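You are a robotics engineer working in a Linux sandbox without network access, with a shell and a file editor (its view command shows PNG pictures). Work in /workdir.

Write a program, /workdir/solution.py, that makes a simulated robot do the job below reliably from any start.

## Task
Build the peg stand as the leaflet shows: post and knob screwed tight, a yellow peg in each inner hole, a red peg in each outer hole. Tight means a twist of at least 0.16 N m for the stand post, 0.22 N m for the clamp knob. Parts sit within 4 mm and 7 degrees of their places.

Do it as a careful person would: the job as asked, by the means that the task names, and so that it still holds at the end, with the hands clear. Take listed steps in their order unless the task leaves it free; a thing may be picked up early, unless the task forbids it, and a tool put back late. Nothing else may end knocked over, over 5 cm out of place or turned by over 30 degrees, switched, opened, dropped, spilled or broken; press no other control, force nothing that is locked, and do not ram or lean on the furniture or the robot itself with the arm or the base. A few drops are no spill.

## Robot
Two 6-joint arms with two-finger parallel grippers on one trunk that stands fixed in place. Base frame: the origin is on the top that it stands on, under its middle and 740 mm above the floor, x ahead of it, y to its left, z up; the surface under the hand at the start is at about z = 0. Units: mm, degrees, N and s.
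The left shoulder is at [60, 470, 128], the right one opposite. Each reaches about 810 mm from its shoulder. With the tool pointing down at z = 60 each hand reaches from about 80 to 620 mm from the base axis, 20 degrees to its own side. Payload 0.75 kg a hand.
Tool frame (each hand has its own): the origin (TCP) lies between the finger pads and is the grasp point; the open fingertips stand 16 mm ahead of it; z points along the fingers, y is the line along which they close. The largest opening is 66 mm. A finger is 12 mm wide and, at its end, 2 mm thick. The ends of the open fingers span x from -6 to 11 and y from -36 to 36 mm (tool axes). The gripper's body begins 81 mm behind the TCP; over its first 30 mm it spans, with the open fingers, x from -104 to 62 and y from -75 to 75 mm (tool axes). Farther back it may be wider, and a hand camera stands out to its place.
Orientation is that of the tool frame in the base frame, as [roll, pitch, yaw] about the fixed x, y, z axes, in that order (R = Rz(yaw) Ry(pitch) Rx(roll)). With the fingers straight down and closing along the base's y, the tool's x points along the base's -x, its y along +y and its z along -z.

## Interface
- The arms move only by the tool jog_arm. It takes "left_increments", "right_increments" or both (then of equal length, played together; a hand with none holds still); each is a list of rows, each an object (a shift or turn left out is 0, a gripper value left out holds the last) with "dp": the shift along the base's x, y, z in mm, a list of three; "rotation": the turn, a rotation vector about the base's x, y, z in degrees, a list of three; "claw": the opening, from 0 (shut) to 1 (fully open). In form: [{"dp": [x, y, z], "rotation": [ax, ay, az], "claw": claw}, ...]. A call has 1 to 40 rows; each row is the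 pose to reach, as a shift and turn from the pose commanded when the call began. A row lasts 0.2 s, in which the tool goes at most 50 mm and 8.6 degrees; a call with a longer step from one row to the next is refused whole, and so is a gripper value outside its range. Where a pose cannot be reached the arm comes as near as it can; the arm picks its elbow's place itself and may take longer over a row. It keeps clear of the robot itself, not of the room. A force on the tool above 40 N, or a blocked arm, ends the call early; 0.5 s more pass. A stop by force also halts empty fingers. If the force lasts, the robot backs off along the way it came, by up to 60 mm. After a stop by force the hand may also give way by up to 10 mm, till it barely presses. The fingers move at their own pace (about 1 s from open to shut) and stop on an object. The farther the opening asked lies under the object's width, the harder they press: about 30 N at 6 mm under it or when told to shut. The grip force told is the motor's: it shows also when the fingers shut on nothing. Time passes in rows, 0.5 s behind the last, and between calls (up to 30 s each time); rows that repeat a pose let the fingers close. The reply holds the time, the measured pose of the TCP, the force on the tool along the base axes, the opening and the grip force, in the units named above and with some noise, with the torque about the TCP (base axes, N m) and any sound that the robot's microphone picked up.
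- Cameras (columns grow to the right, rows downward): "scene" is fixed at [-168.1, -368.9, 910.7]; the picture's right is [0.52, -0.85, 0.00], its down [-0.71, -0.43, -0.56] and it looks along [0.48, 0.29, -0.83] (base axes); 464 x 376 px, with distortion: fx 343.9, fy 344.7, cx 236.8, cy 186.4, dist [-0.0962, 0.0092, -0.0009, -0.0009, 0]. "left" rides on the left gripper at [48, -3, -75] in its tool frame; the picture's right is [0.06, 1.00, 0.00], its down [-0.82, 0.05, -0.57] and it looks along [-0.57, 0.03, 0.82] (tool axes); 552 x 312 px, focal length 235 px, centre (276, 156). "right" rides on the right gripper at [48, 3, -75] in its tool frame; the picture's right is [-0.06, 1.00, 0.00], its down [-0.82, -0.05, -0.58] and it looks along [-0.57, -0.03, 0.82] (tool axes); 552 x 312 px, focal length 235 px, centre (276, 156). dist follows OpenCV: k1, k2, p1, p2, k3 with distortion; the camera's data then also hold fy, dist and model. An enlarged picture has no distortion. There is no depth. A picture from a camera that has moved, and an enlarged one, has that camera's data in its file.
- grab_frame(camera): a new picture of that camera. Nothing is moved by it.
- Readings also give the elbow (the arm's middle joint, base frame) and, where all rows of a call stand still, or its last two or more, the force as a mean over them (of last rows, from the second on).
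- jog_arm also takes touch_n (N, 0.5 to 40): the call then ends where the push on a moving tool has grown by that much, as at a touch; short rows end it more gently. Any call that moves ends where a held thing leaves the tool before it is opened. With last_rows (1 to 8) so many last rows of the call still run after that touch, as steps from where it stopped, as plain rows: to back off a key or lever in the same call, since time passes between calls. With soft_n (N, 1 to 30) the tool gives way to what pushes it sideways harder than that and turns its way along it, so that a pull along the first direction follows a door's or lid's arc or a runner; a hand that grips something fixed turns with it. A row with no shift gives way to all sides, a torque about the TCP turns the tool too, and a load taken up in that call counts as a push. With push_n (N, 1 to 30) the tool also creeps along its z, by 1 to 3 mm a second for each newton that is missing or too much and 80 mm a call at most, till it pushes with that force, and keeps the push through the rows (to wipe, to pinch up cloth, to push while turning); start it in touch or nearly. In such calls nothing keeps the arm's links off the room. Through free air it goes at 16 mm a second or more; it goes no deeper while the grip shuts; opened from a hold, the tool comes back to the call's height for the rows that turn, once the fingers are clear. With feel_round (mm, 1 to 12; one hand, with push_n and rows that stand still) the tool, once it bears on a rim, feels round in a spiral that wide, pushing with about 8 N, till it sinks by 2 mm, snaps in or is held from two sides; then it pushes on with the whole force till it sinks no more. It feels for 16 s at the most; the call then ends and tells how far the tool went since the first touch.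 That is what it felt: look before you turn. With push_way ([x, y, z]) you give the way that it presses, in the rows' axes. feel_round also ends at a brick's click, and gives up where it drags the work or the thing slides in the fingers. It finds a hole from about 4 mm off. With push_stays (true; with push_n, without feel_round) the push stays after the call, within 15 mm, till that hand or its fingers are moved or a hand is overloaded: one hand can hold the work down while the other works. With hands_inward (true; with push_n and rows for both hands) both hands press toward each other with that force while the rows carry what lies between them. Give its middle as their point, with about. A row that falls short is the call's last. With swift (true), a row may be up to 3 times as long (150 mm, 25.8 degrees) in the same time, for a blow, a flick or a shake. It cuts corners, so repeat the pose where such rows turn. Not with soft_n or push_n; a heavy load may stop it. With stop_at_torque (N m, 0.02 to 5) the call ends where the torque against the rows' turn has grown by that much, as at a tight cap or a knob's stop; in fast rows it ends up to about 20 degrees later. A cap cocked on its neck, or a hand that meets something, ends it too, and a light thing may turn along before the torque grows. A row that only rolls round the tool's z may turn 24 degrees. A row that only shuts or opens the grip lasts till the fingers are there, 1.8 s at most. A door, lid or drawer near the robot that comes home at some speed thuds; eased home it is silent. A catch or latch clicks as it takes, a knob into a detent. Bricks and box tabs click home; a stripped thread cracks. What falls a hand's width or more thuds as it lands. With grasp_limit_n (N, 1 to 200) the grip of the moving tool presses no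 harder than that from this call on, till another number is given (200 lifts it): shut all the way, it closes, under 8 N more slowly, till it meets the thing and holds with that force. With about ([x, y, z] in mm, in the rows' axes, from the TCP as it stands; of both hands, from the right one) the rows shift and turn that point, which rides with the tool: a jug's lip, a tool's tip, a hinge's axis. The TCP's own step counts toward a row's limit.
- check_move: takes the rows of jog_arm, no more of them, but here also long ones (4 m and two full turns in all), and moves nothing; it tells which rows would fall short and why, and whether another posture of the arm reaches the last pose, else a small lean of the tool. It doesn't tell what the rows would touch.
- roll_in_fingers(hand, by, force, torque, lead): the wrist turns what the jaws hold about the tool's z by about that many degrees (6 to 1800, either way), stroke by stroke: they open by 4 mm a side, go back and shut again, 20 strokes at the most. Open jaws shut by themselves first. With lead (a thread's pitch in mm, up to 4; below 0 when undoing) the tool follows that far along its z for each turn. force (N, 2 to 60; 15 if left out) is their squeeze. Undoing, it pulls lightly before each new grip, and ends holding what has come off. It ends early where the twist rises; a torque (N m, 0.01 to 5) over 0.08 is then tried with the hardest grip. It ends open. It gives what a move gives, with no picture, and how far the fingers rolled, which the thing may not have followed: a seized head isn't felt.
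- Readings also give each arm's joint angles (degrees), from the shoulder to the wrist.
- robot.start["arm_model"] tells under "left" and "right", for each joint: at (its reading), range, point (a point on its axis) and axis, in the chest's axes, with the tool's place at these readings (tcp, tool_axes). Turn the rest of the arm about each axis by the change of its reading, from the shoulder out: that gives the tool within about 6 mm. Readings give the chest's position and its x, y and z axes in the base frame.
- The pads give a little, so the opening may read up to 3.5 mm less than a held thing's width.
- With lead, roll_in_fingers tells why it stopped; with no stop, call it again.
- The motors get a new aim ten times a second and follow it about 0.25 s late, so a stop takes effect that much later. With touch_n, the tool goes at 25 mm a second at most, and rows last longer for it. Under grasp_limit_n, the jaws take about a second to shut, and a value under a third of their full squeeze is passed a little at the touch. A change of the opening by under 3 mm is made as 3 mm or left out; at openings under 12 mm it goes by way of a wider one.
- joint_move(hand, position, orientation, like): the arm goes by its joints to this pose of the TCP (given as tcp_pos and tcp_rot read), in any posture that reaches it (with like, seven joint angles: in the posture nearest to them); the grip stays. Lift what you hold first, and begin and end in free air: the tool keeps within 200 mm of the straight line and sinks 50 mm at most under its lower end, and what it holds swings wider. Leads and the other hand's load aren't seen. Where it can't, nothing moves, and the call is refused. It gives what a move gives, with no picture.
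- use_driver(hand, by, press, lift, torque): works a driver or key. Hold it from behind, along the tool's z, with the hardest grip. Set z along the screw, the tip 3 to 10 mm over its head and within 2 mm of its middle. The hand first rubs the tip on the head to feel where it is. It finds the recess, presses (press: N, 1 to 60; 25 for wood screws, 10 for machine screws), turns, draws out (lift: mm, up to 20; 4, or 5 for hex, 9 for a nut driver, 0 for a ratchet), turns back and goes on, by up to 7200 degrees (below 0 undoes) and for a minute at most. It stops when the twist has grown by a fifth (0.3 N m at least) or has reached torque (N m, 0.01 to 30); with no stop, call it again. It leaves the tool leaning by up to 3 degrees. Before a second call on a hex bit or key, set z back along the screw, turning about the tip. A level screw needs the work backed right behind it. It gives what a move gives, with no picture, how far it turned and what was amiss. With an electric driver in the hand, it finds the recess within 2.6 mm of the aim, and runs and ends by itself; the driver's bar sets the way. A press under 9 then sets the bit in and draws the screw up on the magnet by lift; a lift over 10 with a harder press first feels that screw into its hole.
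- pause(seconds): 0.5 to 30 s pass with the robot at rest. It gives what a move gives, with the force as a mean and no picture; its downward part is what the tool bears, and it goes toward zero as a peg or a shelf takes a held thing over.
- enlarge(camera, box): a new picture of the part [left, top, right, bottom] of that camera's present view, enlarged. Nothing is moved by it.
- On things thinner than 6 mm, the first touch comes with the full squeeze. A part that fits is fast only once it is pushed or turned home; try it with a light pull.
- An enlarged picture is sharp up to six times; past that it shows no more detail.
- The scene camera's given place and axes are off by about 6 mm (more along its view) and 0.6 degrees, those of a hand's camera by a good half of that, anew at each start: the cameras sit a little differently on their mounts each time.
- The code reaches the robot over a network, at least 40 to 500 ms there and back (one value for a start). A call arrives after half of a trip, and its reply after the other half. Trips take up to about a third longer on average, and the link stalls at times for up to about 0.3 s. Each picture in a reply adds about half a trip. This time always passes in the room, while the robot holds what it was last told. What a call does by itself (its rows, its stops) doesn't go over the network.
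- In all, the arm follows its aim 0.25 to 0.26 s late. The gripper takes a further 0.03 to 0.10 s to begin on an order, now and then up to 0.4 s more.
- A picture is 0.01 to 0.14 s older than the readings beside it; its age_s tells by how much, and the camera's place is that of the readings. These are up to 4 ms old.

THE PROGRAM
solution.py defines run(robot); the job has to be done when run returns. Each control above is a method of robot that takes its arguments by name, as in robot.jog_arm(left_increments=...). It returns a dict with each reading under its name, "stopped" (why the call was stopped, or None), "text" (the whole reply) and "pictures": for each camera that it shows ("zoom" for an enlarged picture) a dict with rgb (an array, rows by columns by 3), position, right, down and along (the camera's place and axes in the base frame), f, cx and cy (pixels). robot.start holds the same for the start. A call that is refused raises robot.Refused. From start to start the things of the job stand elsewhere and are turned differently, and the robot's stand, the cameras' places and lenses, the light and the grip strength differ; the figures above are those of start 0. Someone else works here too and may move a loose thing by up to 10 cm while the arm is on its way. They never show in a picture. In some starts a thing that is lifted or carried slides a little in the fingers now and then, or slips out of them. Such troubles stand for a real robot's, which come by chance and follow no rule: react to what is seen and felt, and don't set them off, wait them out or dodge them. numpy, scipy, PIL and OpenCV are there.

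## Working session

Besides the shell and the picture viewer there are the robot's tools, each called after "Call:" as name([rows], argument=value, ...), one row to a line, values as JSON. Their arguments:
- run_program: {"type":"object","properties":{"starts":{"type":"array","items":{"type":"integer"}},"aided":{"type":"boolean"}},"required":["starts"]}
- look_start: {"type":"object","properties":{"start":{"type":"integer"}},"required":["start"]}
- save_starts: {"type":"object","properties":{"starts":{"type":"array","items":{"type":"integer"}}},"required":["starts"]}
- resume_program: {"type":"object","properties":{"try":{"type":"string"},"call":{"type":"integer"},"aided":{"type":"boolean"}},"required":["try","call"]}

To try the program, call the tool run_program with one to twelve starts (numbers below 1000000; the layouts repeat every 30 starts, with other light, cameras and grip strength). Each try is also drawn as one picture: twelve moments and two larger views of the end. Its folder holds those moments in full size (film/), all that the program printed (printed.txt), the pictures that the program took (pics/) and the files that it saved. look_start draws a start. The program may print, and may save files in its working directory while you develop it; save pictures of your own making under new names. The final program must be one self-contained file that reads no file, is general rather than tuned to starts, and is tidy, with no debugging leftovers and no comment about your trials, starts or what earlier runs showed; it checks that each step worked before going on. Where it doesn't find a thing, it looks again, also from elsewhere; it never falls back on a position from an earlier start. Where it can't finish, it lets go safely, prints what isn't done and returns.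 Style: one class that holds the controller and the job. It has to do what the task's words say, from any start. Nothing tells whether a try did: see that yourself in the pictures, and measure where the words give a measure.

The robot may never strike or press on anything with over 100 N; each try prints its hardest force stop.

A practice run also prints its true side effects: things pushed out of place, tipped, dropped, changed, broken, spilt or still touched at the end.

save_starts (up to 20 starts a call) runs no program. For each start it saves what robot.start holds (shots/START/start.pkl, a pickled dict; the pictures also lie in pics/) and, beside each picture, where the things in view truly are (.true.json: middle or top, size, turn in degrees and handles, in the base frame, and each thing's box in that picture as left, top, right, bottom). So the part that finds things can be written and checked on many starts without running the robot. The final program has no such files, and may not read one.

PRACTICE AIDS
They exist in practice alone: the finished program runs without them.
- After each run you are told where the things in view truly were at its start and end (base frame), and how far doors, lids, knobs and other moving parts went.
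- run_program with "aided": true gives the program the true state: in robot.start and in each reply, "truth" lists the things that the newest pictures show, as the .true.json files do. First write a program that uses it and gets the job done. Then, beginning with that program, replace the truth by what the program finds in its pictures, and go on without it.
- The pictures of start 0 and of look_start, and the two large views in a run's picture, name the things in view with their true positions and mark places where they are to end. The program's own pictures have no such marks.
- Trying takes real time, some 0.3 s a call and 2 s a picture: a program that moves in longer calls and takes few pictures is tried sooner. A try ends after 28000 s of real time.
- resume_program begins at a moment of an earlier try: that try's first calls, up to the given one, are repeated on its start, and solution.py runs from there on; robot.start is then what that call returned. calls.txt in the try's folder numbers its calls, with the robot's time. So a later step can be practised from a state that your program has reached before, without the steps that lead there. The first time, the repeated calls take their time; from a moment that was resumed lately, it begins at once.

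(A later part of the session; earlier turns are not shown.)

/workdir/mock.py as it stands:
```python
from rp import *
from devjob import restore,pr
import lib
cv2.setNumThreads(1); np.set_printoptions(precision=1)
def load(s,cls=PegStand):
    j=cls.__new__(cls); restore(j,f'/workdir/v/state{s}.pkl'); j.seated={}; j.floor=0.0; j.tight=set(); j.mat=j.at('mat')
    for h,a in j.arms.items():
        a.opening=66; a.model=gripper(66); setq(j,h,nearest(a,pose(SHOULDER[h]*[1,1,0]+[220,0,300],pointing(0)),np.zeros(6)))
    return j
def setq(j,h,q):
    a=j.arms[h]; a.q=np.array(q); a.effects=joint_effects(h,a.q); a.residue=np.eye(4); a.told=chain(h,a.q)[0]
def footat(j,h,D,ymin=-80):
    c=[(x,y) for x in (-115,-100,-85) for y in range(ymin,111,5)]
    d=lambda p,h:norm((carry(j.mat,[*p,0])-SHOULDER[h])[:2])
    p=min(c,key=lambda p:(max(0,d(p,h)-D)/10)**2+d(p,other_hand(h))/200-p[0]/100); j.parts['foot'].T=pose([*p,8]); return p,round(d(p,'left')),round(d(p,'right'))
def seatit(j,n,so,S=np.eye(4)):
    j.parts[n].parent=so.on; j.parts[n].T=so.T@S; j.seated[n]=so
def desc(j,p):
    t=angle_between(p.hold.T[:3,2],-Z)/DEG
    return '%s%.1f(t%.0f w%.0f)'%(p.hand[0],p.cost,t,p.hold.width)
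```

```bash
cd /workdir && cat src/k_stand.py
```

```text
    # ------------------------------------------------------------ the foot and the screws

    def approach(self, name, hands, tools, opening, extra):
        """Brings a hand before the best of the tool's poses (in the frame of a part of the stand), each with an extra cost.

        Gives the hand and that pose."""
        tools, hold = self.at(name) @ tools, Record(T=pose(), opening=opening)
        stances = [self.stances(hand, None, tools, [hold], 25.0, extra(hand, tools)).best(0) for hand in hands]
        stance = min(filter(None, stances), key=lambda stance: stance.cost, default=None)
        if not stance:
            raise Trouble(f"no hand can get at the {name}")
        tool = inverse(self.at(name)) @ stance.frame
        self.park(other_hand(stance.hand))
        self.set_jaws(stance.hand, 66)
        self.travel(stance.hand, stance.backed)
        self.see_again(stance.hand, name, 4)
        self.set_jaws(stance.hand, opening)
        return stance.hand, tool

    def press(self, hand, way, force=20, outward=0.0):
        """Presses down; outward makes up for the tool's drift toward the shoulder."""
        shift = outward * unit((self.at(hand)[:3, 3] - SHOULDER[hand]) * [1, 1, 0]) - way * Z
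        self.glide(hand, shifted(self.at(hand), shift), pace=2.5, push=-force * Z)

    def lift_off(self, hand):
        self.retreat(hand, up=20, pace=6)
        self.retreat(hand, back=35, pace=20)

    def hold_foot(self, hand):
        """Presses the foot down on the mat with shut fingers."""
        axes = pointing(*np.mgrid[0:360:15, 25:56:10].reshape(2, -1) * DEG)
        toward = bearing(carry(inverse(self.at("foot")), SHOULDER[hand]))
        tools = np.concatenate([pose(tip - axes @ FINGERTIP, axes) for tip in hinge(Z, toward + np.array([-30, 0, 30]) * DEG) @ [55, 0, 21]])
        tool = self.approach("foot", [hand], tools, 3, lambda _, tools: 3 * tools[:, 2, 2] ** 2)[1]
        self.glide(hand, shifted(self.at("foot") @ tool, 2 * Z), pace=8)
        self.press(hand, 10)

    def press_home(self, name):
        """Presses a peg that stands proud into its hole with shut fingers, harder at each try."""
        socket = self.seated[name]
        socket.presses += 1
        axes = pointing(*np.mgrid[0:360:15, 10:56:15].reshape(2, -1) * DEG)
        tools = pose((PEG_HEAD[-1][1] + 5) * Z - axes @ (FINGERTIP + 5 * X), axes)
        hand, tool = self.approach(name, HANDS, tools, 3, lambda _, tools: 2 - 2 * tools[:, 2, 2] ** 2)
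        for height, pace in ((9, 8), (2, 3)):
            self.glide(hand, shifted(self.at(name) @ tool, height * Z), pace)
        self.glide(hand, shifted(self.at(hand), ((self.at(name) @ tool - self.at(hand))[2, 3] - 5) * Z), 3)
        self.press(hand, socket.proud + 2, 4 + 4 * socket.presses, outward=1.2)
        self.lift_off(hand)
        self.check_seat(hand, name)

    def reviewer(self, name):
        """The hand that is best placed to look at a part of the stand; the other makes way."""
        hand = min(HANDS, key=lambda h: abs(norm(self.at(name)[:3, 3] - SHOULDER[h]) - 520))
        self.park(other_hand(hand))
        return hand

    def seek_in_place(self, name):
        """Sees whether a lost part has fallen into the place for which it was meant."""
        socket = self.seated[name] = self.meant.pop(name)
        self.parts[name] = put(self.world, name, socket.on, socket.T, np.zeros(6), SHAPES[PARTS[name]])
        try:
            self.check_seat(self.reviewer(name), name)
        except Trouble:
            self.seated.pop(name, None)
            raise

    def see_again(self, hand, name, moved):
        """Sees a part of the stand, which may have moved."""
        self.steady(moved)
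        view = self.picture(hand, carry(self.at(name), self.parts[name].model.corners), 15)
        if self.match(view, "foot", shifted(self.parts["foot"].T, ring(2 * moved, 0, 5)))[name] < FITS:
            self.lose("foot")

    def overlook_stand(self, turns=()):
        """How well the stand's parts fit a picture from the fixed camera; the hub may have made one of the turns."""
        self.steady(3)
        names = ["foot", *self.seated]
        view = self.picture("scene", np.vstack([carry(self.at(name), self.parts[name].model.corners) for name in names]), 30)
        fits = self.match(view, "hub", [self.parts["hub"].T @ spin(Z, angle) for angle in turns if "hub" in names])
        return {name: fits[name] for name in names if name in fits}

    def seek_stand(self):
        """Seeks the foot with all that stands on it: with the fixed camera, then with the hands out of its way, then from above."""
        foot, self.side = self.parts["foot"], None
        for attempt in range(3):
            views = []
            for hand in HANDS * (attempt > 0):
                with contextlib.suppress(Trouble):
                    self.park(hand)
                    self.floor = STAND_HEIGHT * bool(self.seated)
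                    views += [self.look_down(hand, spot) for spot in SPOTS[hand] * (attempt > 1)]
                    self.park(hand)
                self.floor = 0.0
            x, y = self.lost["foot"]
            views += self.overlook((x - 170, x + 170, y - 170, y + 170), (-230, 200, -330, 330))
            for view in views:
                colour_maps(view)
            others = [(part.model, self.at(name, "mat")) for name, part in self.parts.items() if name not in self.family("foot")]
            found = find_part(views, "foot", others, 0.45)
            if found:
                put(self.world, "foot", "mat", found.T @ spin(Z, bearing(foot.T[:3, 0]) - bearing(found.T[:3, 0])), spread(3, (1, 1, 0)))
                if np.mean([*self.overlook_stand(np.arange(8, 360, 8) * DEG).values()] or 0) > FITS:
                    del self.lost["foot"]
                    return
        raise Trouble("cannot find the foot")

    def in_the_way(self, sites):
        """For each loose part, whether the foot would meet it on its way to each of the sites (in the mat's frame)."""
        here, meets = self.at("foot", "mat")[:3, 3], {}
        for name in self.parts.keys() - self.family("foot"):
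            points = carry(self.at(name, "mat"), self.parts[name].model.skin[::4])
            distances = distance_to_way(points, here, sites[:, None]).min(1)
            meets[name] = distances < min(FOOT_RADIUS + 8, distance_to_way(points, here, here).min() - 1)
        return meets

    def site(self, hand, distance):
        """The place on the mat to which the foot should go to be within a distance of a shoulder."""
        here = self.at("foot", "mat")[:3, 3]
        sites = np.array([(x, y, MAT_TOP) for x in range(-120, -39, 8) for y in range(-76, 109, 4)])
        own, other = (np.linalg.norm((carry(self.mat, sites) - SHOULDER[h])[:, :2], axis=1) for h in (hand, other_hand(hand)))
        cost = ((own - distance).clip(0) / 10) ** 2 + other / 200 + np.linalg.norm(sites - here, axis=1) / 300
        return sites[np.argmin(cost + ((-85 - sites[:, 0]).clip(0) / 30) ** 2 + 0.6 * sum(self.in_the_way(sites).values()))]

    def stands_near(self, hand, distance):
        here, goal = self.at("foot", "mat")[:3, 3], self.site(hand, distance)
        now, best = np.linalg.norm((carry(self.mat, [here, goal]) - SHOULDER[hand])[:, :2], axis=1)
        return now < max(distance, best) + 11 and here[0] > -135

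    def slide_stand(self, side, distance):
        """Clears the way, and draws the foot, by its stud or by the post, to within a distance of a shoulder."""
        site = self.site(side, distance)
        for name, meets in sorted(self.in_the_way(site[None]).items()):
            if meets[0]:
                stance = self.any_pick(name)
                self.pick(name, stance)
                return self.put_aside(stance.hand)
        way = (carry(self.mat, site) - self.at("foot")[:3, 3]) * [1, 1, 0]
        width, height, tilts = (22, 62, (52, 58, 64, 70)) if "post" in self.seated else (7.2, 37, (0, 15, 30))
        tools = np.concatenate([ROUND @ pose(height * Z, pointing(0, tilt * DEG, roll)) @ pose(-8 * Z)
                                for tilt in tilts for roll in (0, math.pi)])

        def on_the_way(hand, tools):
            ends, obstacles = shifted(tools, way), self.obstacles(hand, (*self.family("foot"), other_hand(hand)))
            stages = ((gripper(width), shifted(tools, way / 2)), (gripper(66), ends), (gripper(66), ends @ pose(-BACK * Z)))
            room = np.min([[self.gap(model.bulk, T, obstacles, 25) for T in poses] for model, poses in stages], 0)
            wrists = (ends @ pose(-(BACK + HAND_LENGTH + 20) * Z))[:, :3, 3]
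            behind_stand = (np.abs(unit((wrists - SHOULDER[hand]) * [1, 1, 0])[:, 1]) > 0.9) * bool(self.seated)
            cramped = ((55 - clearance(TRUNK.planes, wrists)).clip(0) / 15) ** 2 + ((25 - room) / 8) ** 2 + behind_stand
            return awkwardness(reach(self.arms[hand], ends)).min(-1) + cramped + 0.5 * (tools[:, :3, 0] @ unit(way)) ** 2

        hand, tool = self.approach("foot", HANDS, tools, width + 22, on_the_way)
        self.glide(hand, self.at("foot") @ tool @ pose(-20 * Z), pace=8)
        self.see_again(hand, "foot", 1)
        self.glide(hand, self.at("foot") @ tool, pace=4)
        self.settle(hand, self.at("foot") @ tool, 1.9)
        self.grip(hand, "foot", width)
        end, pull = shifted(self.at(hand), way + 2 * Z), 3 * unit(way)
        for _ in range(4):
            self.glide(hand, end, pace=7, push=pull + 4 * Z)
            short = (end - self.at(hand))[:3, 3] * [1, 1, 0]
            pull = pull * (pull @ short > 0) + 0.2 * short
            if norm(short) < 4:
                break
        self.glide(hand, self.at(hand))
        put(self.world, "foot", "mat", self.at(hand, "mat") @ inverse(tool), spread(3, (1, 1, 0)))
        self.set_jaws(hand, 66)
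        self.retreat(hand, back=BACK)
        hand_over(self.world, "foot", None)
        self.see_mat(8)
        hand_over(self.world, "foot", "mat")
        self.see_again(hand, "foot", 4)

    def twist(self, hand):
        """The torque (N m) with which the tool tightens a screw, less the last joint's friction."""
        return -self.arms[hand].torque @ self.arms[hand].told[:3, 2] - ROLL_FRICTION

    def over_head(self, hand, name, above):
        """The tool's pose, rolled as it is, along a screw's axis and so far above its head."""
        R = self.at(hand)[:3, :3]
        return pose(carry(self.at(name), (SCREWS[name].height + above) * Z), shortest_turn(R[:, 2], -self.at("foot")[:3, 2]) @ R)

    def take_head(self, hand, name, roll, force):
        """Opens the fingers, rolls the wrist back, and takes a screw's head by its middle."""
        self.set_jaws(hand, SCREWS[name].width + 16)
        if norm((self.at(hand) - self.over_head(hand, name, 0))[:2, 3]) > 4:
            self.settle(hand, self.over_head(hand, name, 0), 2)
        self.roll(hand, roll - self.arms[hand].q[5], 22 * DEG)
        loosen(self.world, name, spread(0.5, (0.3, 0.3, 0)))
        if self.look(hand, name)[name] < FITS:
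            self.see_again(hand, name, 5)
        self.settle(hand, self.over_head(hand, name, 0), 1.1)
        self.grip(hand, name, SCREWS[name].width, force)

    def stroke(self, hand, name):
        """Turns a screw with a light grip once as far as the wrist goes, and tells whether it has come to bear."""
        arm = self.arms[hand]
        self.take_head(hand, name, -STROKE / 2, 20)
        start = arm.q[5]
        stopped = self.roll(hand, STROKE / 2 - start, 12 * DEG, push=-3 * Z, stop_at_torque=0.12)["stopped"]
        self.parts[name].T = self.parts[name].T @ pose((start - arm.q[5]) / (2 * math.pi) * SCREWS[name].pitch * Z)
        return bool(stopped)

    def tighten(self, hand, name):
        """Turns a screw on with a hard grip, a little at a time, and tells whether it has taken ample twist."""
        spec, twists = SCREWS[name], [0.0]
        self.press(other_hand(hand), 5)
        self.take_head(hand, name, 0, 200)
        while max(twists) < spec.twist + 0.14 and len(twists) < 14 and self.arms[hand].opening > spec.width - 5:
            self.roll(hand, 6 * DEG, 2 * DEG, push=-3 * Z)
            twists.append(self.twist(hand))
        return max(twists) > spec.twist + (0.14 if len(twists) < 14 else 0.06)

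    def screw(self, name):
        """Screws a part down from above, stroke by stroke, while the other hand holds the foot."""
        hand, helper, wide = "left", "right", SCREWS[name].width + 16
        self.hold_foot(helper)
        try:
            self.set_jaws(hand, wide)
            self.steady()
            centre = carry(self.at(name), (SCREWS[name].height + 50) * Z)
            leaning = pose(centre, pointing(bearing(centre - SHOULDER[hand]), np.arange(0, 25, 8) * DEG))
            start = next((q for q in reach(self.arms[hand], leaning)[:, 0] if awkwardness(q) < 2), None)
            if start is None:
                raise Trouble(f"the {name} is out of reach")
            self.travel(hand, np.r_[start[:5], -STROKE / 2])
            self.look(hand, name)
            self.glide(hand, self.over_head(hand, name, 20))
            if any(self.stroke(hand, name) and self.tighten(hand, name) for _ in range(SCREWS[name].strokes)):
                self.tight.add(name)
        finally:
            self.set_jaws(hand, wide)
            self.retreat(hand, up=25, pace=6)
            self.lift_off(helper)
        self.park(hand)
        self.check_seat(helper, name)
        if name not in self.tight:
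            del self.seated[name]
            raise Trouble(f"the {name} does not get tight")

    # ------------------------------------------------------------ the job

    def inspect(self):
        """Takes the hands clear, and sees that the stand is whole and each peg still hangs in its hole."""
        for hand in HANDS:
            self.park(hand)
        fits = self.overlook_stand()
        if np.mean([*fits.values()] or 0) < FITS:
            self.lose("foot")
        for name in [name for name in self.seated if PARTS[name] in PEGS and fits.get(name, 0) < FITS + 0.1]:
            self.check_seat(self.reviewer(name), name)
        self.inspected = True

    def next_step(self):
        """The first thing that is still to be done, in the leaflet's order, as a function; or None."""
        if "foot" in self.lost:
            return self.seek_stand
        for name in PARTS:
            if name in self.meant and name not in self.parts:
                return functools.partial(self.seek_in_place, name)
            if name not in self.parts:
                return functools.partial(self.seek, name, self.lost.get(name, (0, 0)))
        for name, socket in self.seated.items():
            if socket.proud and socket.presses < 4:
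                return functools.partial(self.press_home, name)
        holding = next((hand for hand in HANDS if self.arms[hand].held), None)
        for kind in SEATS:
            loose = any(PARTS[name] == kind and name not in self.seated for name in PARTS)
            if not loose and (kind not in SCREWS or kind in self.tight):
                continue
            if holding:
                fitting = PARTS[self.arms[holding].held] == kind and self.arms[holding].mishaps < MOST_MISHAPS
                return functools.partial(self.fit_part, kind) if fitting else functools.partial(self.put_aside, holding)
            side = SIDES[SEATS[kind].on == "arm"]
            if side != self.side and not self.stands_near(*side):
                return functools.partial(self.slide_stand, *side)
            self.side = side
            return functools.partial(self.fit_part if loose else self.screw, kind)
        return None if self.inspected else self.inspect

    def back_out(self, hand):
        """Takes a hand out of close quarters, back along its fingers or up, where that gives it more room."""
        arm, obstacles, T = self.arms[hand], self.obstacles(hand), self.at(hand)
        for way in (Z, -T[:3, 2])[::1 if arm.held else -1]:
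            postures = [edge_toward(arm, shifted(T, length * way), arm.q)[0] for length in (0, 12, 24, 36)]
            now, *rooms = (self.room(hand, q, obstacles, load=self.load(hand)) for q in postures)
            if now < 12 and min(rooms) > now - 3 and rooms[-1] > now - 1:
                return self.glide(hand, shifted(T, 36 * way), pace=8, slack=np.inf)

    def recover(self):
        """Frees the hands after a step has failed, and sees whether the mat or the stand has moved."""
        for hand, arm in sorted(self.arms.items(), key=lambda item: bool(item[1].held)):
            if arm.held:
                arm.mishaps += 1
                self.set_jaws(hand, 0)
                if arm.opening < 6:
                    self.forget(arm.held)
            self.back_out(hand)
        self.see_mat(3)
        if "foot" in self.parts and np.mean([*self.overlook_stand().values()] or 1) < 0.8 * FITS:
            self.lost["foot"] = self.at("foot", "mat")[:2, 3]

    def work(self):
        """Does step after step, and gives up only after many of them have failed."""
        failures, step = 0, self.survey
        while step and failures < MOST_FAILURES:
            try:
                step()
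            except (Trouble, self.robot.Refused) as trouble:
                print(f"Trying again: {trouble}.")
                failures += 1
                with contextlib.suppress(Trouble, self.robot.Refused):
                    self.recover()
            step = self.next_step()
        for hand in HANDS:
            with contextlib.suppress(Trouble, self.robot.Refused):
                if self.arms[hand].held:
                    self.put_aside(hand)
                self.park(hand)
        undone = [f"{name} not in its place" for name in PARTS if name != "foot" and name not in self.seated]
        undone += [f"{name} not pressed home" for name, socket in self.seated.items() if socket.proud]
        undone += [f"{name} not tight" for name in SCREWS if name not in self.tight]
        undone += ["the finished stand not seen"] * (not self.inspected)
        print("Not done: " + ", ".join(undone) if undone else "The peg stand is built.")


def run(robot):
    PegStand(robot).work()
```

```bash
cd /workdir && export OMP_NUM_THREADS=1 && (time timeout 570 python t11.py 13 4 12) 2>&1 | tail -30
```

```text
Traceback (most recent call last):
  File "/workdir/t11.py", line 32, in <module>
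    try: step()
         ~~~~^^
  File "/workdir/t11.py", line 22, in slide_stand
    def slide_stand(s,*a): s.out.append('slide'); super().slide_stand(*a)
                                                  ~~~~~~~~~~~~~~~~~~~^^^^
  File "/workdir/whole.py", line 2189, in slide_stand
    self.see_mat(8)
    ~~~~~~~~~~~~^^^
  File "/workdir/whole.py", line 1475, in see_mat
    if np.mean([sight.quality for sight in view.sights if sight.name == "mat"] or 0) < FITS + 0.1:
                                           ^^^^^^^^^^^
AttributeError: 'NoneType' object has no attribute 'sights'

real	0m3.253s
user	0m3.089s
sys	0m0.145s
```

```bash
cd /workdir && cat src/j_hand.py
```

```text
    # ------------------------------------------------------------ handling the parts

    def forget(self, name):
        """Forgets where a part is, so that it is sought again."""
        self.lost[name] = carry(self.at(name, "mat"), self.parts[name].model.middle)[:2]
        self.meant = {other: socket for other, socket in self.meant.items() if other == name}
        for other in self.family(name):
            del self.parts[other]
            self.seated.pop(other, None)
            self.tight.discard(other)
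        for arm in self.arms.values():
            arm.held = None if arm.held == name else arm.held

    def lose(self, name):
        """Gives a step up because a part, or the foot with all on it, has to be sought."""
        if name == "foot":
            self.lost[name] = self.at(name, "mat")[:2, 3]
        else:
            self.forget(name)
        raise Trouble(f"the {name} is not where it was")

    def lookalikes(self, name):
        """The other poses in which a part would look nearly as it does now."""
        return self.parts[name].T @ LOOKALIKES.get(PARTS[name], ROUND[:0])

    def check_hold(self, hand):
        """Makes sure that the hand still has its part, and sees how that lies between the fingers."""
        arm = self.arms[hand]
        name = arm.held
        loosen(self.world, name, spread((2.5, 0.2, 2.5), (1, 3, 1)), self.at(hand))
        if arm.opening < 6 or self.look(hand, name)[name] < FITS:
            self.set_jaws(hand, 0)
            if arm.opening < 6:
                self.lose(name)
            loosen(self.world, name, spread((5, 0.5, 5), (3, 4, 3)), self.at(hand))
            self.look(hand, name, spin(Y, np.r_[-48:0:8, 8:49:8] * DEG, 8 * Z) @ self.parts[name].T)

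    def grip(self, hand, name, width, force=200):
        """Shuts the fingers on a part, and makes sure that they stop at its width."""
        before = self.arms[hand].opening
        self.set_jaws(hand, 0, force)
        if not -4.5 < self.arms[hand].opening - width < 2.5:
            self.set_jaws(hand, before)
            loosen(self.world, name, spread(3, 3))
            raise Trouble(f"the {name} is not rightly between the fingers")

    def pick(self, name, stance):
        """Takes a part from where it lies, or out of the other hand."""
        hand, hold, part = stance.hand, stance.hold, self.parts[name]
        arm, giver = self.arms[hand], part.parent if part.parent in HANDS else None
        if not giver:
            self.park(other_hand(hand))
        self.set_jaws(hand, hold.opening)
        self.travel(hand, stance.backed)
        frame = pose() if giver else inverse(self.at(name)) @ stance.frame
        grasp, on_stand = frame @ hold.T, part.parent in PARTS
        planned = stance.frame @ hold.T
        for back, sd in ((20, spread((5, 5, 1.5), (2, 2, 5))), (0, spread(1, 0.5))):
            loosen(self.world, name, sd)
            fits = self.look(hand, name, self.lookalikes(name) if back else ())
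            distance, angle = gap_between(planned, self.at(name) @ grasp)
            moved = distance > (30 if giver else 10) or angle > 10 * DEG
            if fits[name] < FITS + 0.18 * (moved and not on_stand) and not giver:
                self.lose(name)
            if moved:
                raise Trouble(f"the {name} lies otherwise than planned")
            stopped = self.glide(hand, self.at(name) @ grasp @ pose(-back * Z), pace=8 if back else 4)["stopped"]
        if not stopped:
            self.settle(hand, self.at(name) @ grasp, 1.6)
        try:
            if gap_between(self.at(hand), self.at(name) @ grasp)[0] > 7:
                raise Trouble(f"the {hand} hand does not get to the {name}")
            self.grip(hand, name, hold.width)
        except Trouble:
            self.snags.extend(carry(planned, FINGERTIP + np.outer([-0.5, 0.5], hold.opening * Y)))
            raise
        if giver:
            self.let_go(giver, hand)
        elif on_stand:
            self.draw_out(hand, name)
        put(self.world, name, hand, hold.askew @ inverse(pose(R=frame[:3, :3]) @ hold.T), np.zeros(6))
        arm.held, arm.hold, arm.mishaps = name, hold, 0
        if giver:
            self.park(giver)
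        else:
            self.retreat(hand, up=RISE - 20 * on_stand)
        loosen(self.world, name, spread((1.5, 0.3, 1.5), 1.5), self.at(hand))
        self.check_hold(hand)

    def draw_out(self, hand, name):
        """Begins to lift a part off the stand, and lets go if it does not come easily."""
        start = self.at(hand)
        for height in (10, 20):
            self.glide(hand, shifted(start, height * Z), pace=3, push=0 * Z)
            if self.at(hand)[2, 3] < start[2, 3] + height - 8:
                self.glide(hand, self.at(hand))
                self.set_jaws(hand, self.arms[hand].opening + 16)
                raise Trouble(f"the {name} sticks")

    def let_go(self, hand, parent):
        """Leaves the held part on another frame and backs off."""
        arm = self.arms[hand]
        hand_over(self.world, arm.held, parent)
        arm.held = None
        self.set_jaws(hand, arm.hold.opening)
        self.retreat(hand, back=BACK)

    def bring(self, hand, posture):
        """Carries the held part to a posture, and makes sure that it still lies in the fingers as it did."""
        name, hold = self.arms[hand].held, self.held(hand)[0].T
        self.travel(hand, posture)
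        self.check_hold(hand)
        if np.greater(gap_between(hold, self.at(hand, name)), (5, 6 * DEG)).any():
            raise Trouble(f"the {name} has shifted in the fingers")

    def put_down(self, stance):
        """Lowers the held part onto the mat from above its place, and lets go."""
        hand, name = stance.hand, self.arms[stance.hand].held
        for height, pace in ((10, 10), (-0.5, 2.5)):
            self.glide(hand, shifted(stance.frame, (height + stance.drop) * Z) @ self.at(hand, name), pace, push=0 * Z)
        self.let_go(hand, "mat")
        put(self.world, name, "mat", inverse(self.mat) @ stance.frame, spread(2, 2))
        self.meant = {}

    def put_aside(self, hand):
        """Puts the held part down out of the way. After a mishap it is then sought anew, and after many it is let go
        just above the mat, however it is turned."""
        arm = self.arms[hand]
        name, anyhow = arm.held, arm.mishaps > MOST_MISHAPS
        self.park(other_hand(hand))
        stance = next(self.setdowns(hand, dangling(*self.load(hand)) if anyhow else lying(PARTS[name])), None)
        if stance is None:
            raise Trouble(f"no room to put the {name} down")
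        (self.travel if anyhow else self.bring)(hand, stance.risen)
        self.put_down(stance)
        if arm.mishaps:
            self.forget(name)

    def regrip(self, giver):
        """Takes the held part anew, off the mat or with the other hand."""
        name = self.arms[giver].held
        self.park(other_hand(giver))
        stop, stance = self.change_of_grip(giver)
        self.bring(giver, stop.risen)
        if hasattr(stop, "drop"):
            self.put_down(stop)
        self.pick(name, stance)

    def steady(self, moved=1.0):
        """Starts the estimate of the stand, which may have moved, afresh from the way in which its parts must sit."""
        foot = self.parts["foot"]
        loosen(self.world, "foot", spread((moved, moved, moved / 6), (moved / 6, moved / 6, 0)))
        if ground(1.1 * foot.T[:3, 3]):
            foot.T = pose([*foot.T[:2, 3], MAT_TOP], hinge(Z, bearing(foot.T[:3, 0])))
            reset(self.world, slice(foot.at.start + 2, foot.at.stop), spread(0.2, (0.1, 0.1, 0))[2:])
        for name in self.seated:
            seat = SEATS[PARTS[name]]
            put(self.world, name, self.seated[name].on, self.place(name), np.zeros(6))
            loosen(self.world, name, seat.play, self.at(name) @ pose(seat.pivot))

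    def place(self, name):
        """The pose on its carrier that a seated part should have, turned about its axis as it is."""
        kind, socket = PARTS[name], self.seated[name]
        if kind == "arm":
            return socket.T @ spin(Y, (0 if "knob" in self.tight else 3) * DEG, SEATS[kind].pivot)
        rest = socket.proud + (name not in self.tight) * SEATS[kind].rest
        return socket.T @ pose(rest * Z, hinge(Z, bearing(self.parts[name].T[:3, 0]) - bearing(socket.T[:3, 0])))

    def watch(self, hand, point, avoid=()):
        """Brings a hand to where it sees a point of the stand from the side, and not along ways to avoid."""
        def wish(ways):
            level = unit(ways * [1, 1, 0])
            return ((np.arcsin(-ways[:, 2]) - 20 * DEG) / (14 * DEG)) ** 2 + sum(3 * (level @ way) ** 4 for way in avoid)

        self.set_jaws(hand, 66)
        self.travel(hand, self.viewpoint(hand, point + np.array([[0, 0, 2], [0, 0, 12], [0, 0, 24]]), (175, 220), wish))

    def sight_line(self, hand, point):
        return unit((point - self.at(hand + " camera")[:3, 3]) * [1, 1, 0])

    def see_stand(self, hand, point, name=None):
        """Looks at the stand round a point; the hub may have turned, and so may the named part.

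        Gives how well the parts fit, and under "stand" how well the rest of the stand does."""
        fits = self.match(self.picture(hand, [point], 60), name, self.lookalikes(name) if name else ())
        if "hub" in self.seated and "knob" not in self.tight and fits.get("hub", 1) < FITS:
            self.steady()
            turns = self.parts["hub"].T @ spin(Z, np.array([-40, -30, -20, -10, 10, 20, 30, 40]) * DEG)
            fits = self.match(self.picture(hand, [point], 110), "hub", turns)
        fits["stand"] = np.mean([fits[part] for part in ("foot", *self.seated) if part in fits and part != name] or 0)
        return fits

    def insert(self, stance, socket):
        """Puts the held part in its place under the other hand's eye, lets go, and sees that it sits."""
        hand, helper, name = stance.hand, other_hand(stance.hand), self.arms[stance.hand].held
        seat = SEATS[PARTS[name]]

        def rest():
            turned = bearing(self.at(name, socket.on)[:3, 0]) - bearing(socket.T[:3, 0])
            turned -= seat.keyed * wrap(turned, 2 * math.pi / len(ALIKE[PARTS[name]]))
            return self.at(socket.on) @ socket.T @ pose(seat.rest * Z, hinge(Z, turned))

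        def tool(height):
            return rest() @ pose(height * Z) @ self.at(hand, name)

        def offset():
            T = inverse(rest()) @ self.at(name)
            return carry(T, seat.tip) - seat.tip, norm(turn_vector(T))

        def mouth():
            return carry(rest(), seat.tip + seat.depth * Z)

        def measure(shift, turned=None):
            if self.arms[hand].opening < 6:
                self.lose(name)
            loosen(self.world, name, spread((shift, 0.1, shift), (shift / 2, 1.5 * shift, shift / 2)), self.at(hand))
            fits = self.see_stand(helper, mouth(), turned)
            if fits["stand"] < 0.8 * FITS:
                self.steady(4)
                fits = self.see_stand(helper, mouth())
            if turned and fits["stand"] < 0.8 * FITS:
                self.lose("foot")
            if offset()[1] > 30 * DEG:
                raise Trouble(f"the {name} lies otherwise in the hand than planned")
            return min(fits[name], fits[socket.on]) > FITS

        def aim():
            for height in (9, 6, 3.5, 12, 6, 3.5, 12, 6, 3.5):
                self.glide(hand, tool(seat.depth + height), pace=4)
                miss, angle = offset()
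                if height < 7 and norm(miss[:2]) < seat.aim and angle < 1.5 * DEG:
                    break

        def sink(height, spare):
            for lower in (0, 2):
                way = offset()[0][2] - height + lower
                if way > 20:
                    self.glide(hand, tool(height), pace=4, push=0 * Z)
                else:
                    self.glide(hand, shifted(self.at(hand), -way * rest()[:3, 2]), pace=2.5, push=-lower * (way < seat.snug > height) * Z)
                loosen(self.world, "foot", spread(0.7, (0.2, 0.2, 0.5)))
                loosen(self.world, socket.on, spread(0.2, 1.5 if socket.on == "hub" else 0.2))
                measure(1)
                if offset()[0][2] < height + spare:
                    return True
            return False

        self.park(helper)
        self.travel(hand, stance.risen)
        self.meant, avoid = {name: socket}, [unit(np.cross(Z, self.at(hand)[:3, 1]))]
        for attempt in range(6):
            self.steady()
            self.check_hold(hand)
            if attempt % 2 == 0:
                self.watch(helper, mouth(), avoid)
                avoid = [self.sight_line(helper, mouth())]
            if measure(1, name):
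                self.glide(hand, tool(seat.depth + 12), pace=4)
                self.match(self.picture(hand, [mouth()], 50))
                measure(0.3)
                aim()
                entered = seat.depth < 10 or sink(0.9 * seat.depth - 5.5, 3)
                if entered and (sink(seat.gap or -1.5, 3.5 + seat.gap / 4) or offset()[0][2] < seat.snug):
                    break
                self.retreat(hand, up=seat.depth + 14 - offset()[0][2], pace=5)
        else:
            raise Trouble(f"the {name} does not go in")
        self.let_go(hand, socket.on)
        self.seated[name] = socket
        self.check_seat(helper, name, in_view=True)

    def check_seat(self, hand, name, in_view=False):
        """Sees that a part sits in its place, if need be from other sides; else it counts as loose again.

        Of a snug part, it notes how far that still has to be pressed. Pressing may tilt it, which takes two views to see."""
        seat, socket = SEATS[PARTS[name]], self.seated[name]
        pressed, avoid, socket.proud = socket.presses > 0, [self.at(socket.on)[:3, 0]] * (seat.on == "arm"), 0.0
        for side in range(3):
            self.steady(2 + side)
            loosen(self.world, name, spread((1, 1, 4), (2 + 2 * pressed, 2 + 2 * pressed, 0)))
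            point = carry(self.at(name), seat.pivot)
            for _ in range(1 + pressed):
                if not in_view:
                    self.watch(hand, point, avoid)
                avoid.append(self.sight_line(hand, point))
                fits, in_view = self.see_stand(hand, point, name), False
            error = inverse(self.place(name)) @ self.parts[name].T
            miss = carry(error, seat.pivot) - seat.pivot
            upright = angle_between(error[:3, 2], Z) < (6.5 - pressed * (side < 2)) * DEG
            if fits[name] > FITS + 0.1 * (side < 2) and norm(miss[:2]) < 5 and upright:
                socket.proud = miss[2] if seat.snug and miss[2] > 1.3 + 0.4 * socket.presses else 0.0
                if -5 < miss[2] - socket.proud < 3:
                    return
        if fits[name] < FITS:
            self.lose(name if fits["stand"] > 0.8 * FITS else "foot")
        if name in self.tight:
            self.tight.discard(name)
        else:
            del self.seated[name]
        raise Trouble(f"the {name} does not sit in its place")

    def fit_part(self, kind):
        """Brings one more part of a kind into its place."""
        hand, wanted = next((hand for hand in HANDS if self.arms[hand].held), None), None
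        if not hand:
            name, wanted, stance = self.next_pick(kind)
            self.pick(name, stance or self.any_pick(name))
        for _ in range(5):
            hand = next(hand for hand in HANDS if self.arms[hand].held)
            options = [(self.insertions(hand, self.arms[hand].held, socket, self.held(hand), ROOM_FOR[kind] - 2).best(0), socket)
                       for socket in self.sockets(kind)]
            options = [(stance.cost - 3 * (wanted is not None and (socket.on, socket.index) == (wanted.on, wanted.index)), stance, socket)
                       for stance, socket in options if stance and stance.cost < GOOD_ENOUGH + 2]
            if options:
                return self.insert(*min(options, key=lambda option: option[0])[1:])
            self.regrip(hand)
        raise Trouble(f"no grasp puts the {kind} in its place")
```

```bash
cd /workdir && export OMP_NUM_THREADS=1 && sed -i "s/^    def slide_stand(s,\*a): s.out.append('slide'); super().slide_stand(\*a)/&\n    def see_mat(s,*a): pass/" t11.py && (time timeout 570 python t11.py 13 4 12) 2>&1 | tail -30 | cut -c1-900
```

```text
13 slide Al0.0(t0 w27) down slide Pr0.0(t90) >0.0 screw Hl0.1(t20 w58) >0.1 Al1.4(t170 w27) Ar0.0(t30 w27) >0.0 Al0.0(t10 w27) >0.3 Al0.7(t30 w27) >0.0 Al0.0(t0 w27) >0.0 Kr0.0(t40 w32) >0.0 screw slide . . . . . . . . | sim 1337 pics 179 cpu 32
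4 slide Pr0.6(t90) >0.0 screw Hr0.6(t40 w58) >0.3 Al0.0(t90 w11) >0.0 Al1.3(t0 w27) >0.0 Al0.0(t10 w27) >0.2 Al0.0(t20 w27) >0.0 Kr0.0(t40 w32) >0.0 screw slide . . . . . . . . | sim 1253 pics 171 cpu 25
12 slide Al0.0(t0 w27) down slide Pl0.3(t90) >0.0 screw Hl0.3(t10 w58) >0.2 Al0.4(t90 w11) >0.0 Al0.9(t0 w27) >0.0 Al0.5(t10 w27) >0.3 Al0.0(t20 w27) >0.0 Kr0.0(t40 w32) >0.0 screw slide . . . . . . . . | sim 1271 pics 175 cpu 26

real	1m22.886s
user	1m21.559s
sys	0m0.512s
```

```bash
cd /workdir && cat src/i_plan.py
```

```text
    # ------------------------------------------------------------ planning

    def stances(self, hand, name, frames, holds, rise, extra=0.0, least=LEAST_ROOM):
        """How well a hand holds a part that is at any of the frames, with room to rise and to back off.

        Gives a lower bound on the cost of each hold, and a function that gives a hold's best free stance or None."""
        tools = frames @ np.array([hold.T for hold in holds])[:, None]
        extremes = np.swapaxes(inverse(self.mat) @ tools @ HAND_EXTREMES.T, -1, -2)
        above = (extremes[..., 2] > ground(extremes)).all(-1)
        q = np.full((3, *above.shape, 2, 6), np.nan)
        q[:, above] = reach(self.arms[hand], np.array([tools[above], shifted(tools[above], rise * Z), tools[above] @ pose(-BACK * Z)]))
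        cost = awkwardness(q).mean(0) + np.nan_to_num(np.abs(q - q[0]).max((0, -1)) / (40 * DEG)) ** 4 + np.expand_dims(extra, -1)
        obstacles = functools.cache(lambda: self.obstacles(hand, (name, other_hand(hand))))

        @functools.cache
        def best(k):
            found = None
            for frame, wrist in cheapest(np.where(cost[k] < TOO_DEAR, cost[k], np.inf), 16 if len(holds) > 1 else 120):
                if found and cost[k, frame, wrist] > found.cost - 0.3:
                    break
                at, risen, backed = q[:, k, frame, wrist]
                room = TRAVEL_ROOM
                for posture in (at, backed, risen):
                    if room > least:
                        room = min(room, self.room(hand, posture, obstacles(), holds[k].opening, nimble=LEAST_ROOM - 1))
                total = cost[k, frame, wrist] + max(0, LEAST_ROOM + 3 - room) / 2
                if room > least and (not found or total < found.cost):
                    found = Record(cost=total, hand=hand, hold=holds[k], frame=frames[frame], risen=risen, backed=backed)
            return found

        return Record(bound=cost.min((1, 2)), best=best)

    def sockets(self, kind):
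        """The free places for a kind of part: the part that carries each, its pose on that part, and how far a
        part in it stands proud."""
        taken = [(socket.on, socket.index) for name, socket in self.seated.items() if PARTS[name] == kind]
        return [Record(on=on, index=i, T=T, proud=0.0, presses=0) for on in ("foot", *self.seated) if PARTS[on] == SEATS[kind].on
                for i, T in enumerate(SEATS[kind].places) if (on, i) not in taken]

    def insertions(self, hand, name, socket, holds, least=LEAST_ROOM):
        kind, extra = PARTS[name], 0.0
        frames = self.at(socket.on) @ socket.T @ pose((SEATS[kind].rest + SEATS[kind].gap) * Z)
        frames = frames @ (ALIKE[kind] if SEATS[kind].keyed else ROUND)
        if kind == "hub":
            turned = np.arctan2(frames[:, 1, 0], frames[:, 0, 0]) - bearing(SHOULDER["left"] - frames[0, :3, 3])
            extra = (wrap(turned - 5 * DEG, 90 * DEG) / (15 * DEG)) ** 2
        return self.stances(hand, name, frames, holds, SEATS[kind].depth - SEATS[kind].gap + HOVER, extra, least)

    def pickups(self, hand, name, holds, least):
        """The stances for taking a part up; those with a fingertip where a grasp has failed cost more."""
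        frames = shifted(self.at(name), min(self.sunk(name), 2.5) * Z) @ ALIKE[PARTS[name]]
        tips = np.array([frames[:, :3] @ hold.T @ np.r_[FINGERTIP + hold.opening / 2 * Y, 1] for hold in holds])
        snagged = sum(2.5 * (np.linalg.norm(tips - snag, axis=-1) < 14) for snag in self.snags)
        return self.stances(hand, name, frames, holds, RISE, snagged, least)

    def next_pick(self, kind):
        """Shares the loose parts of a kind out among the free places, and plans the hardest of these moves.

        Gives the part, its place, and the stance for picking it up, or None where it needs a change of grip."""
        names, sockets = [name for name in PARTS if PARTS[name] == kind and name not in self.seated], self.sockets(kind)
        names = [name for name in names if self.parts[name].parent != "mat"] or names
        cost, stances = np.full((len(names), len(sockets)), 2 * TOO_DEAR), {}
        own = np.array([hold.cost + hold.lever for hold in grasps(kind)])
        for hand in HANDS:
            insertions = [self.insertions(hand, names[0], socket, grasps(kind), ROOM_FOR[kind]) for socket in sockets]
            for i, name in enumerate(names):
                pickups = self.pickups(hand, name, grasps(kind), ROOM_FOR[kind])
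                for j, insertion in enumerate(insertions):
                    total, stance = cheapest_hold(own, [pickups, insertion], min(GOOD_ENOUGH, cost[i, j]))
                    if stance:
                        cost[i, j], stances[i, j] = total, stance
        i, j = max(zip(*linear_sum_assignment(cost)), key=lambda pair: cost[pair])
        return names[i], sockets[j], stances.get((i, j))

    def any_pick(self, name):
        """A stance for picking a part up that is to change its place or its grip, if possible so that it can be laid down."""
        holds, ups = loose_grasps(PARTS[name]), (lying(PARTS[name])[:, None] @ ALIKE[PARTS[name]])[..., 2, :]
        own = np.array([hold.cost - hold.lever / 2 + hold.tilt + 1.5 + 3 * ((ups @ hold.T[:, 2]).min() > -0.7) for hold in holds])
        for least in (LEAST_ROOM, 4, 1):
            stance = min((cheapest_hold(own, [self.pickups(hand, name, holds, least)]) for hand in HANDS), key=lambda found: found[0])[1]
            if stance:
                return stance
        if self.parts[name].parent == "mat":
            self.forget(name)
        raise Trouble(f"cannot get hold of the {name}")

    def held(self, hand):
        """The present hold of a hand, as the only one of a list."""
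        return [Record(**{**vars(self.arms[hand].hold), "T": self.at(hand, self.arms[hand].held)})]

    def setdowns(self, hand, rests):
        """Stances, the best first, in which a hand can put its part down in one of the rests, clear of other things
        and of the foot's way."""
        name = self.arms[hand].held
        model, alike = self.parts[name].model, ALIKE[PARTS[name]]
        stops = [self.at("foot", "mat")[:3, 3], *(self.site(*side) for side in SIDES["knob" in self.tight:])]
        track = np.vstack([np.linspace(a, b, 10) for a, b in zip(stops, stops[1:])])
        points = np.vstack([carry(inverse(self.mat), self.obstacles(hand, (other_hand(hand),)).points),
                            *(ring(r, 0, r // 2, spot) for spot in track for r in (30, 60, 90))])
        frames = (pose(SHELF + np.outer(ground(SHELF) - MAT_TOP, Z))[:, None] @ rests).reshape(-1, 4, 4)
        outlines = np.einsum("nij,kj->nki", frames[:, :2, :3], model.skin[::1 + len(model.skin) // 80]) + frames[:, None, :2, 3]
        gaps = cKDTree(points[:, :2]).query(outlines, distance_upper_bound=35)[0].min(1).clip(0, 35)
        beyond = (np.abs(outlines) - MAT_SIZE).max(2)
        free = (gaps > 14) & ((beyond.max(1) < 0) | (beyond.min(1) > 30))
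        frames, crowding = self.mat @ frames[free], (35 - gaps[free]) / 10 + 4 * (beyond.min(1) > 0)[free]
        past = distance_to_way(carry(self.mat, stops[1]), SHOULDER[hand], frames[:, :3, 3])
        crowding += 4 * (1 - past / 230).clip(0)
        cost = awkwardness(reach(self.arms[hand], frames[:, None] @ alike[::2] @ self.held(hand)[0].T)).min((1, 2))
        order = list(cheapest(cost + crowding + 2 * self.random.random(len(cost)), 400))
        for drops in ((0, 5), (15, 30), (45,)):
            found = None
            for (i,) in order:
                for drop in drops:
                    stance = self.stances(hand, name, shifted(frames[i], drop * Z) @ alike, self.held(hand), RISE,
                                          crowding[i] + min(drop, 5), LEAST_ROOM - 2).best(0)
                    if stance:
                        found = Record(**{**vars(stance), "frame": shifted(stance.frame, -drop * Z), "drop": drop})
                        yield found
                        break
            if found:
                return

    def offers(self, hand):
        """Stances, the best first, in which a hand holds its part out to the other."""
        arm, obstacles, load = self.arms[hand], self.obstacles(hand, (other_hand(hand),)), self.load(hand)
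        tools = np.array([pose(np.tile(point, (len(ATTITUDES), 1)), ATTITUDES) for point in MEETING_POINTS])
        q = reach(arm, tools)
        cost = awkwardness(q) + 2 * self.random.random(q.shape[:-1])
        for index in cheapest(cost, 600):
            if self.room(hand, q[index], obstacles, load=load) >= TRAVEL_ROOM:
                yield Record(cost=awkwardness(q[index]), risen=q[index], frame=tools[index[:2]] @ load[1])

    def change_of_grip(self, giver):
        """Plans how a held part gets into a grasp that can put it in, by way of the mat or of the other hand.

        Gives where the giver takes it and the stance in which it is taken again."""
        name = self.arms[giver].held
        kind, options = PARTS[name], []
        setdowns = list(itertools.islice(self.setdowns(giver, lying(kind)), 40))
        for hand in HANDS:
            insertions = [self.insertions(hand, name, socket, grasps(kind)) for socket in self.sockets(kind)]
            worth = []
            for k, hold in enumerate(grasps(kind)):
                fitting = [insertion.best(k).cost for insertion in insertions if insertion.bound[k] < 3 and insertion.best(k)]
                worth.append(hold.cost + (hold.lever + min(fitting) if fitting else 6 + hold.tilt))
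            routes = [(setdowns, grasps(kind), np.array(worth), ALIKE[kind], RISE)]
            if hand != giver:
                holds = [(Record(**{**vars(grasps(kind)[k]), "T": S @ grasps(kind)[k].T}), worth[k])
                         for k in np.argsort(worth)[:150] for S in ALIKE[kind][::1 + len(ALIKE[kind]) // 8]]
                holds = ((hold, cost, room_between(hold, self.held(giver)[0], 10)) for hold, cost in holds)
                holds = list(itertools.islice(((hold, cost + max(0, 18 - room) / 4) for hold, cost, room in holds if room > 10), 60))
                routes.append((list(itertools.islice(self.offers(giver), 150)), [hold for hold, _ in holds],
                               np.array([cost + 1 for _, cost in holds]), ALIKE[kind][:1], 0.0))
            for stops, holds, own, alike, rise in routes:
                if stops and holds:
                    frames = (np.array([stop.frame for stop in stops])[:, None] @ alike[::1 + len(alike) // 16]).reshape(-1, 4, 4)
                    each = len(frames) // len(stops)
                    cost, stance = cheapest_hold(own, [self.stances(hand, name, frames, holds, rise, np.repeat([s.cost for s in stops], each))])
                    if stance:
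                        options.append((cost, stops[np.abs(frames - stance.frame).sum((1, 2)).argmin() // each], stance))
        if not options:
            raise Trouble(f"no way to change the grip on the {name}")
        return min(options, key=lambda option: option[0])[1:]
```

```bash
cd /workdir && rm -rf src_bak10 && cp -r src src_bak10 && ./mk "" 12 && cat solution.py && df -h /workdir | tail -1
```

```text
import sys; sys.path.insert(0,'/workdir')
import devjob, lib
def run(robot):
    lib.STOP_FAILS=12; lib.STOP_AT=None
    devjob.go(robot, state=None)
/dev/vda        252G   28G   54G  34% /
```

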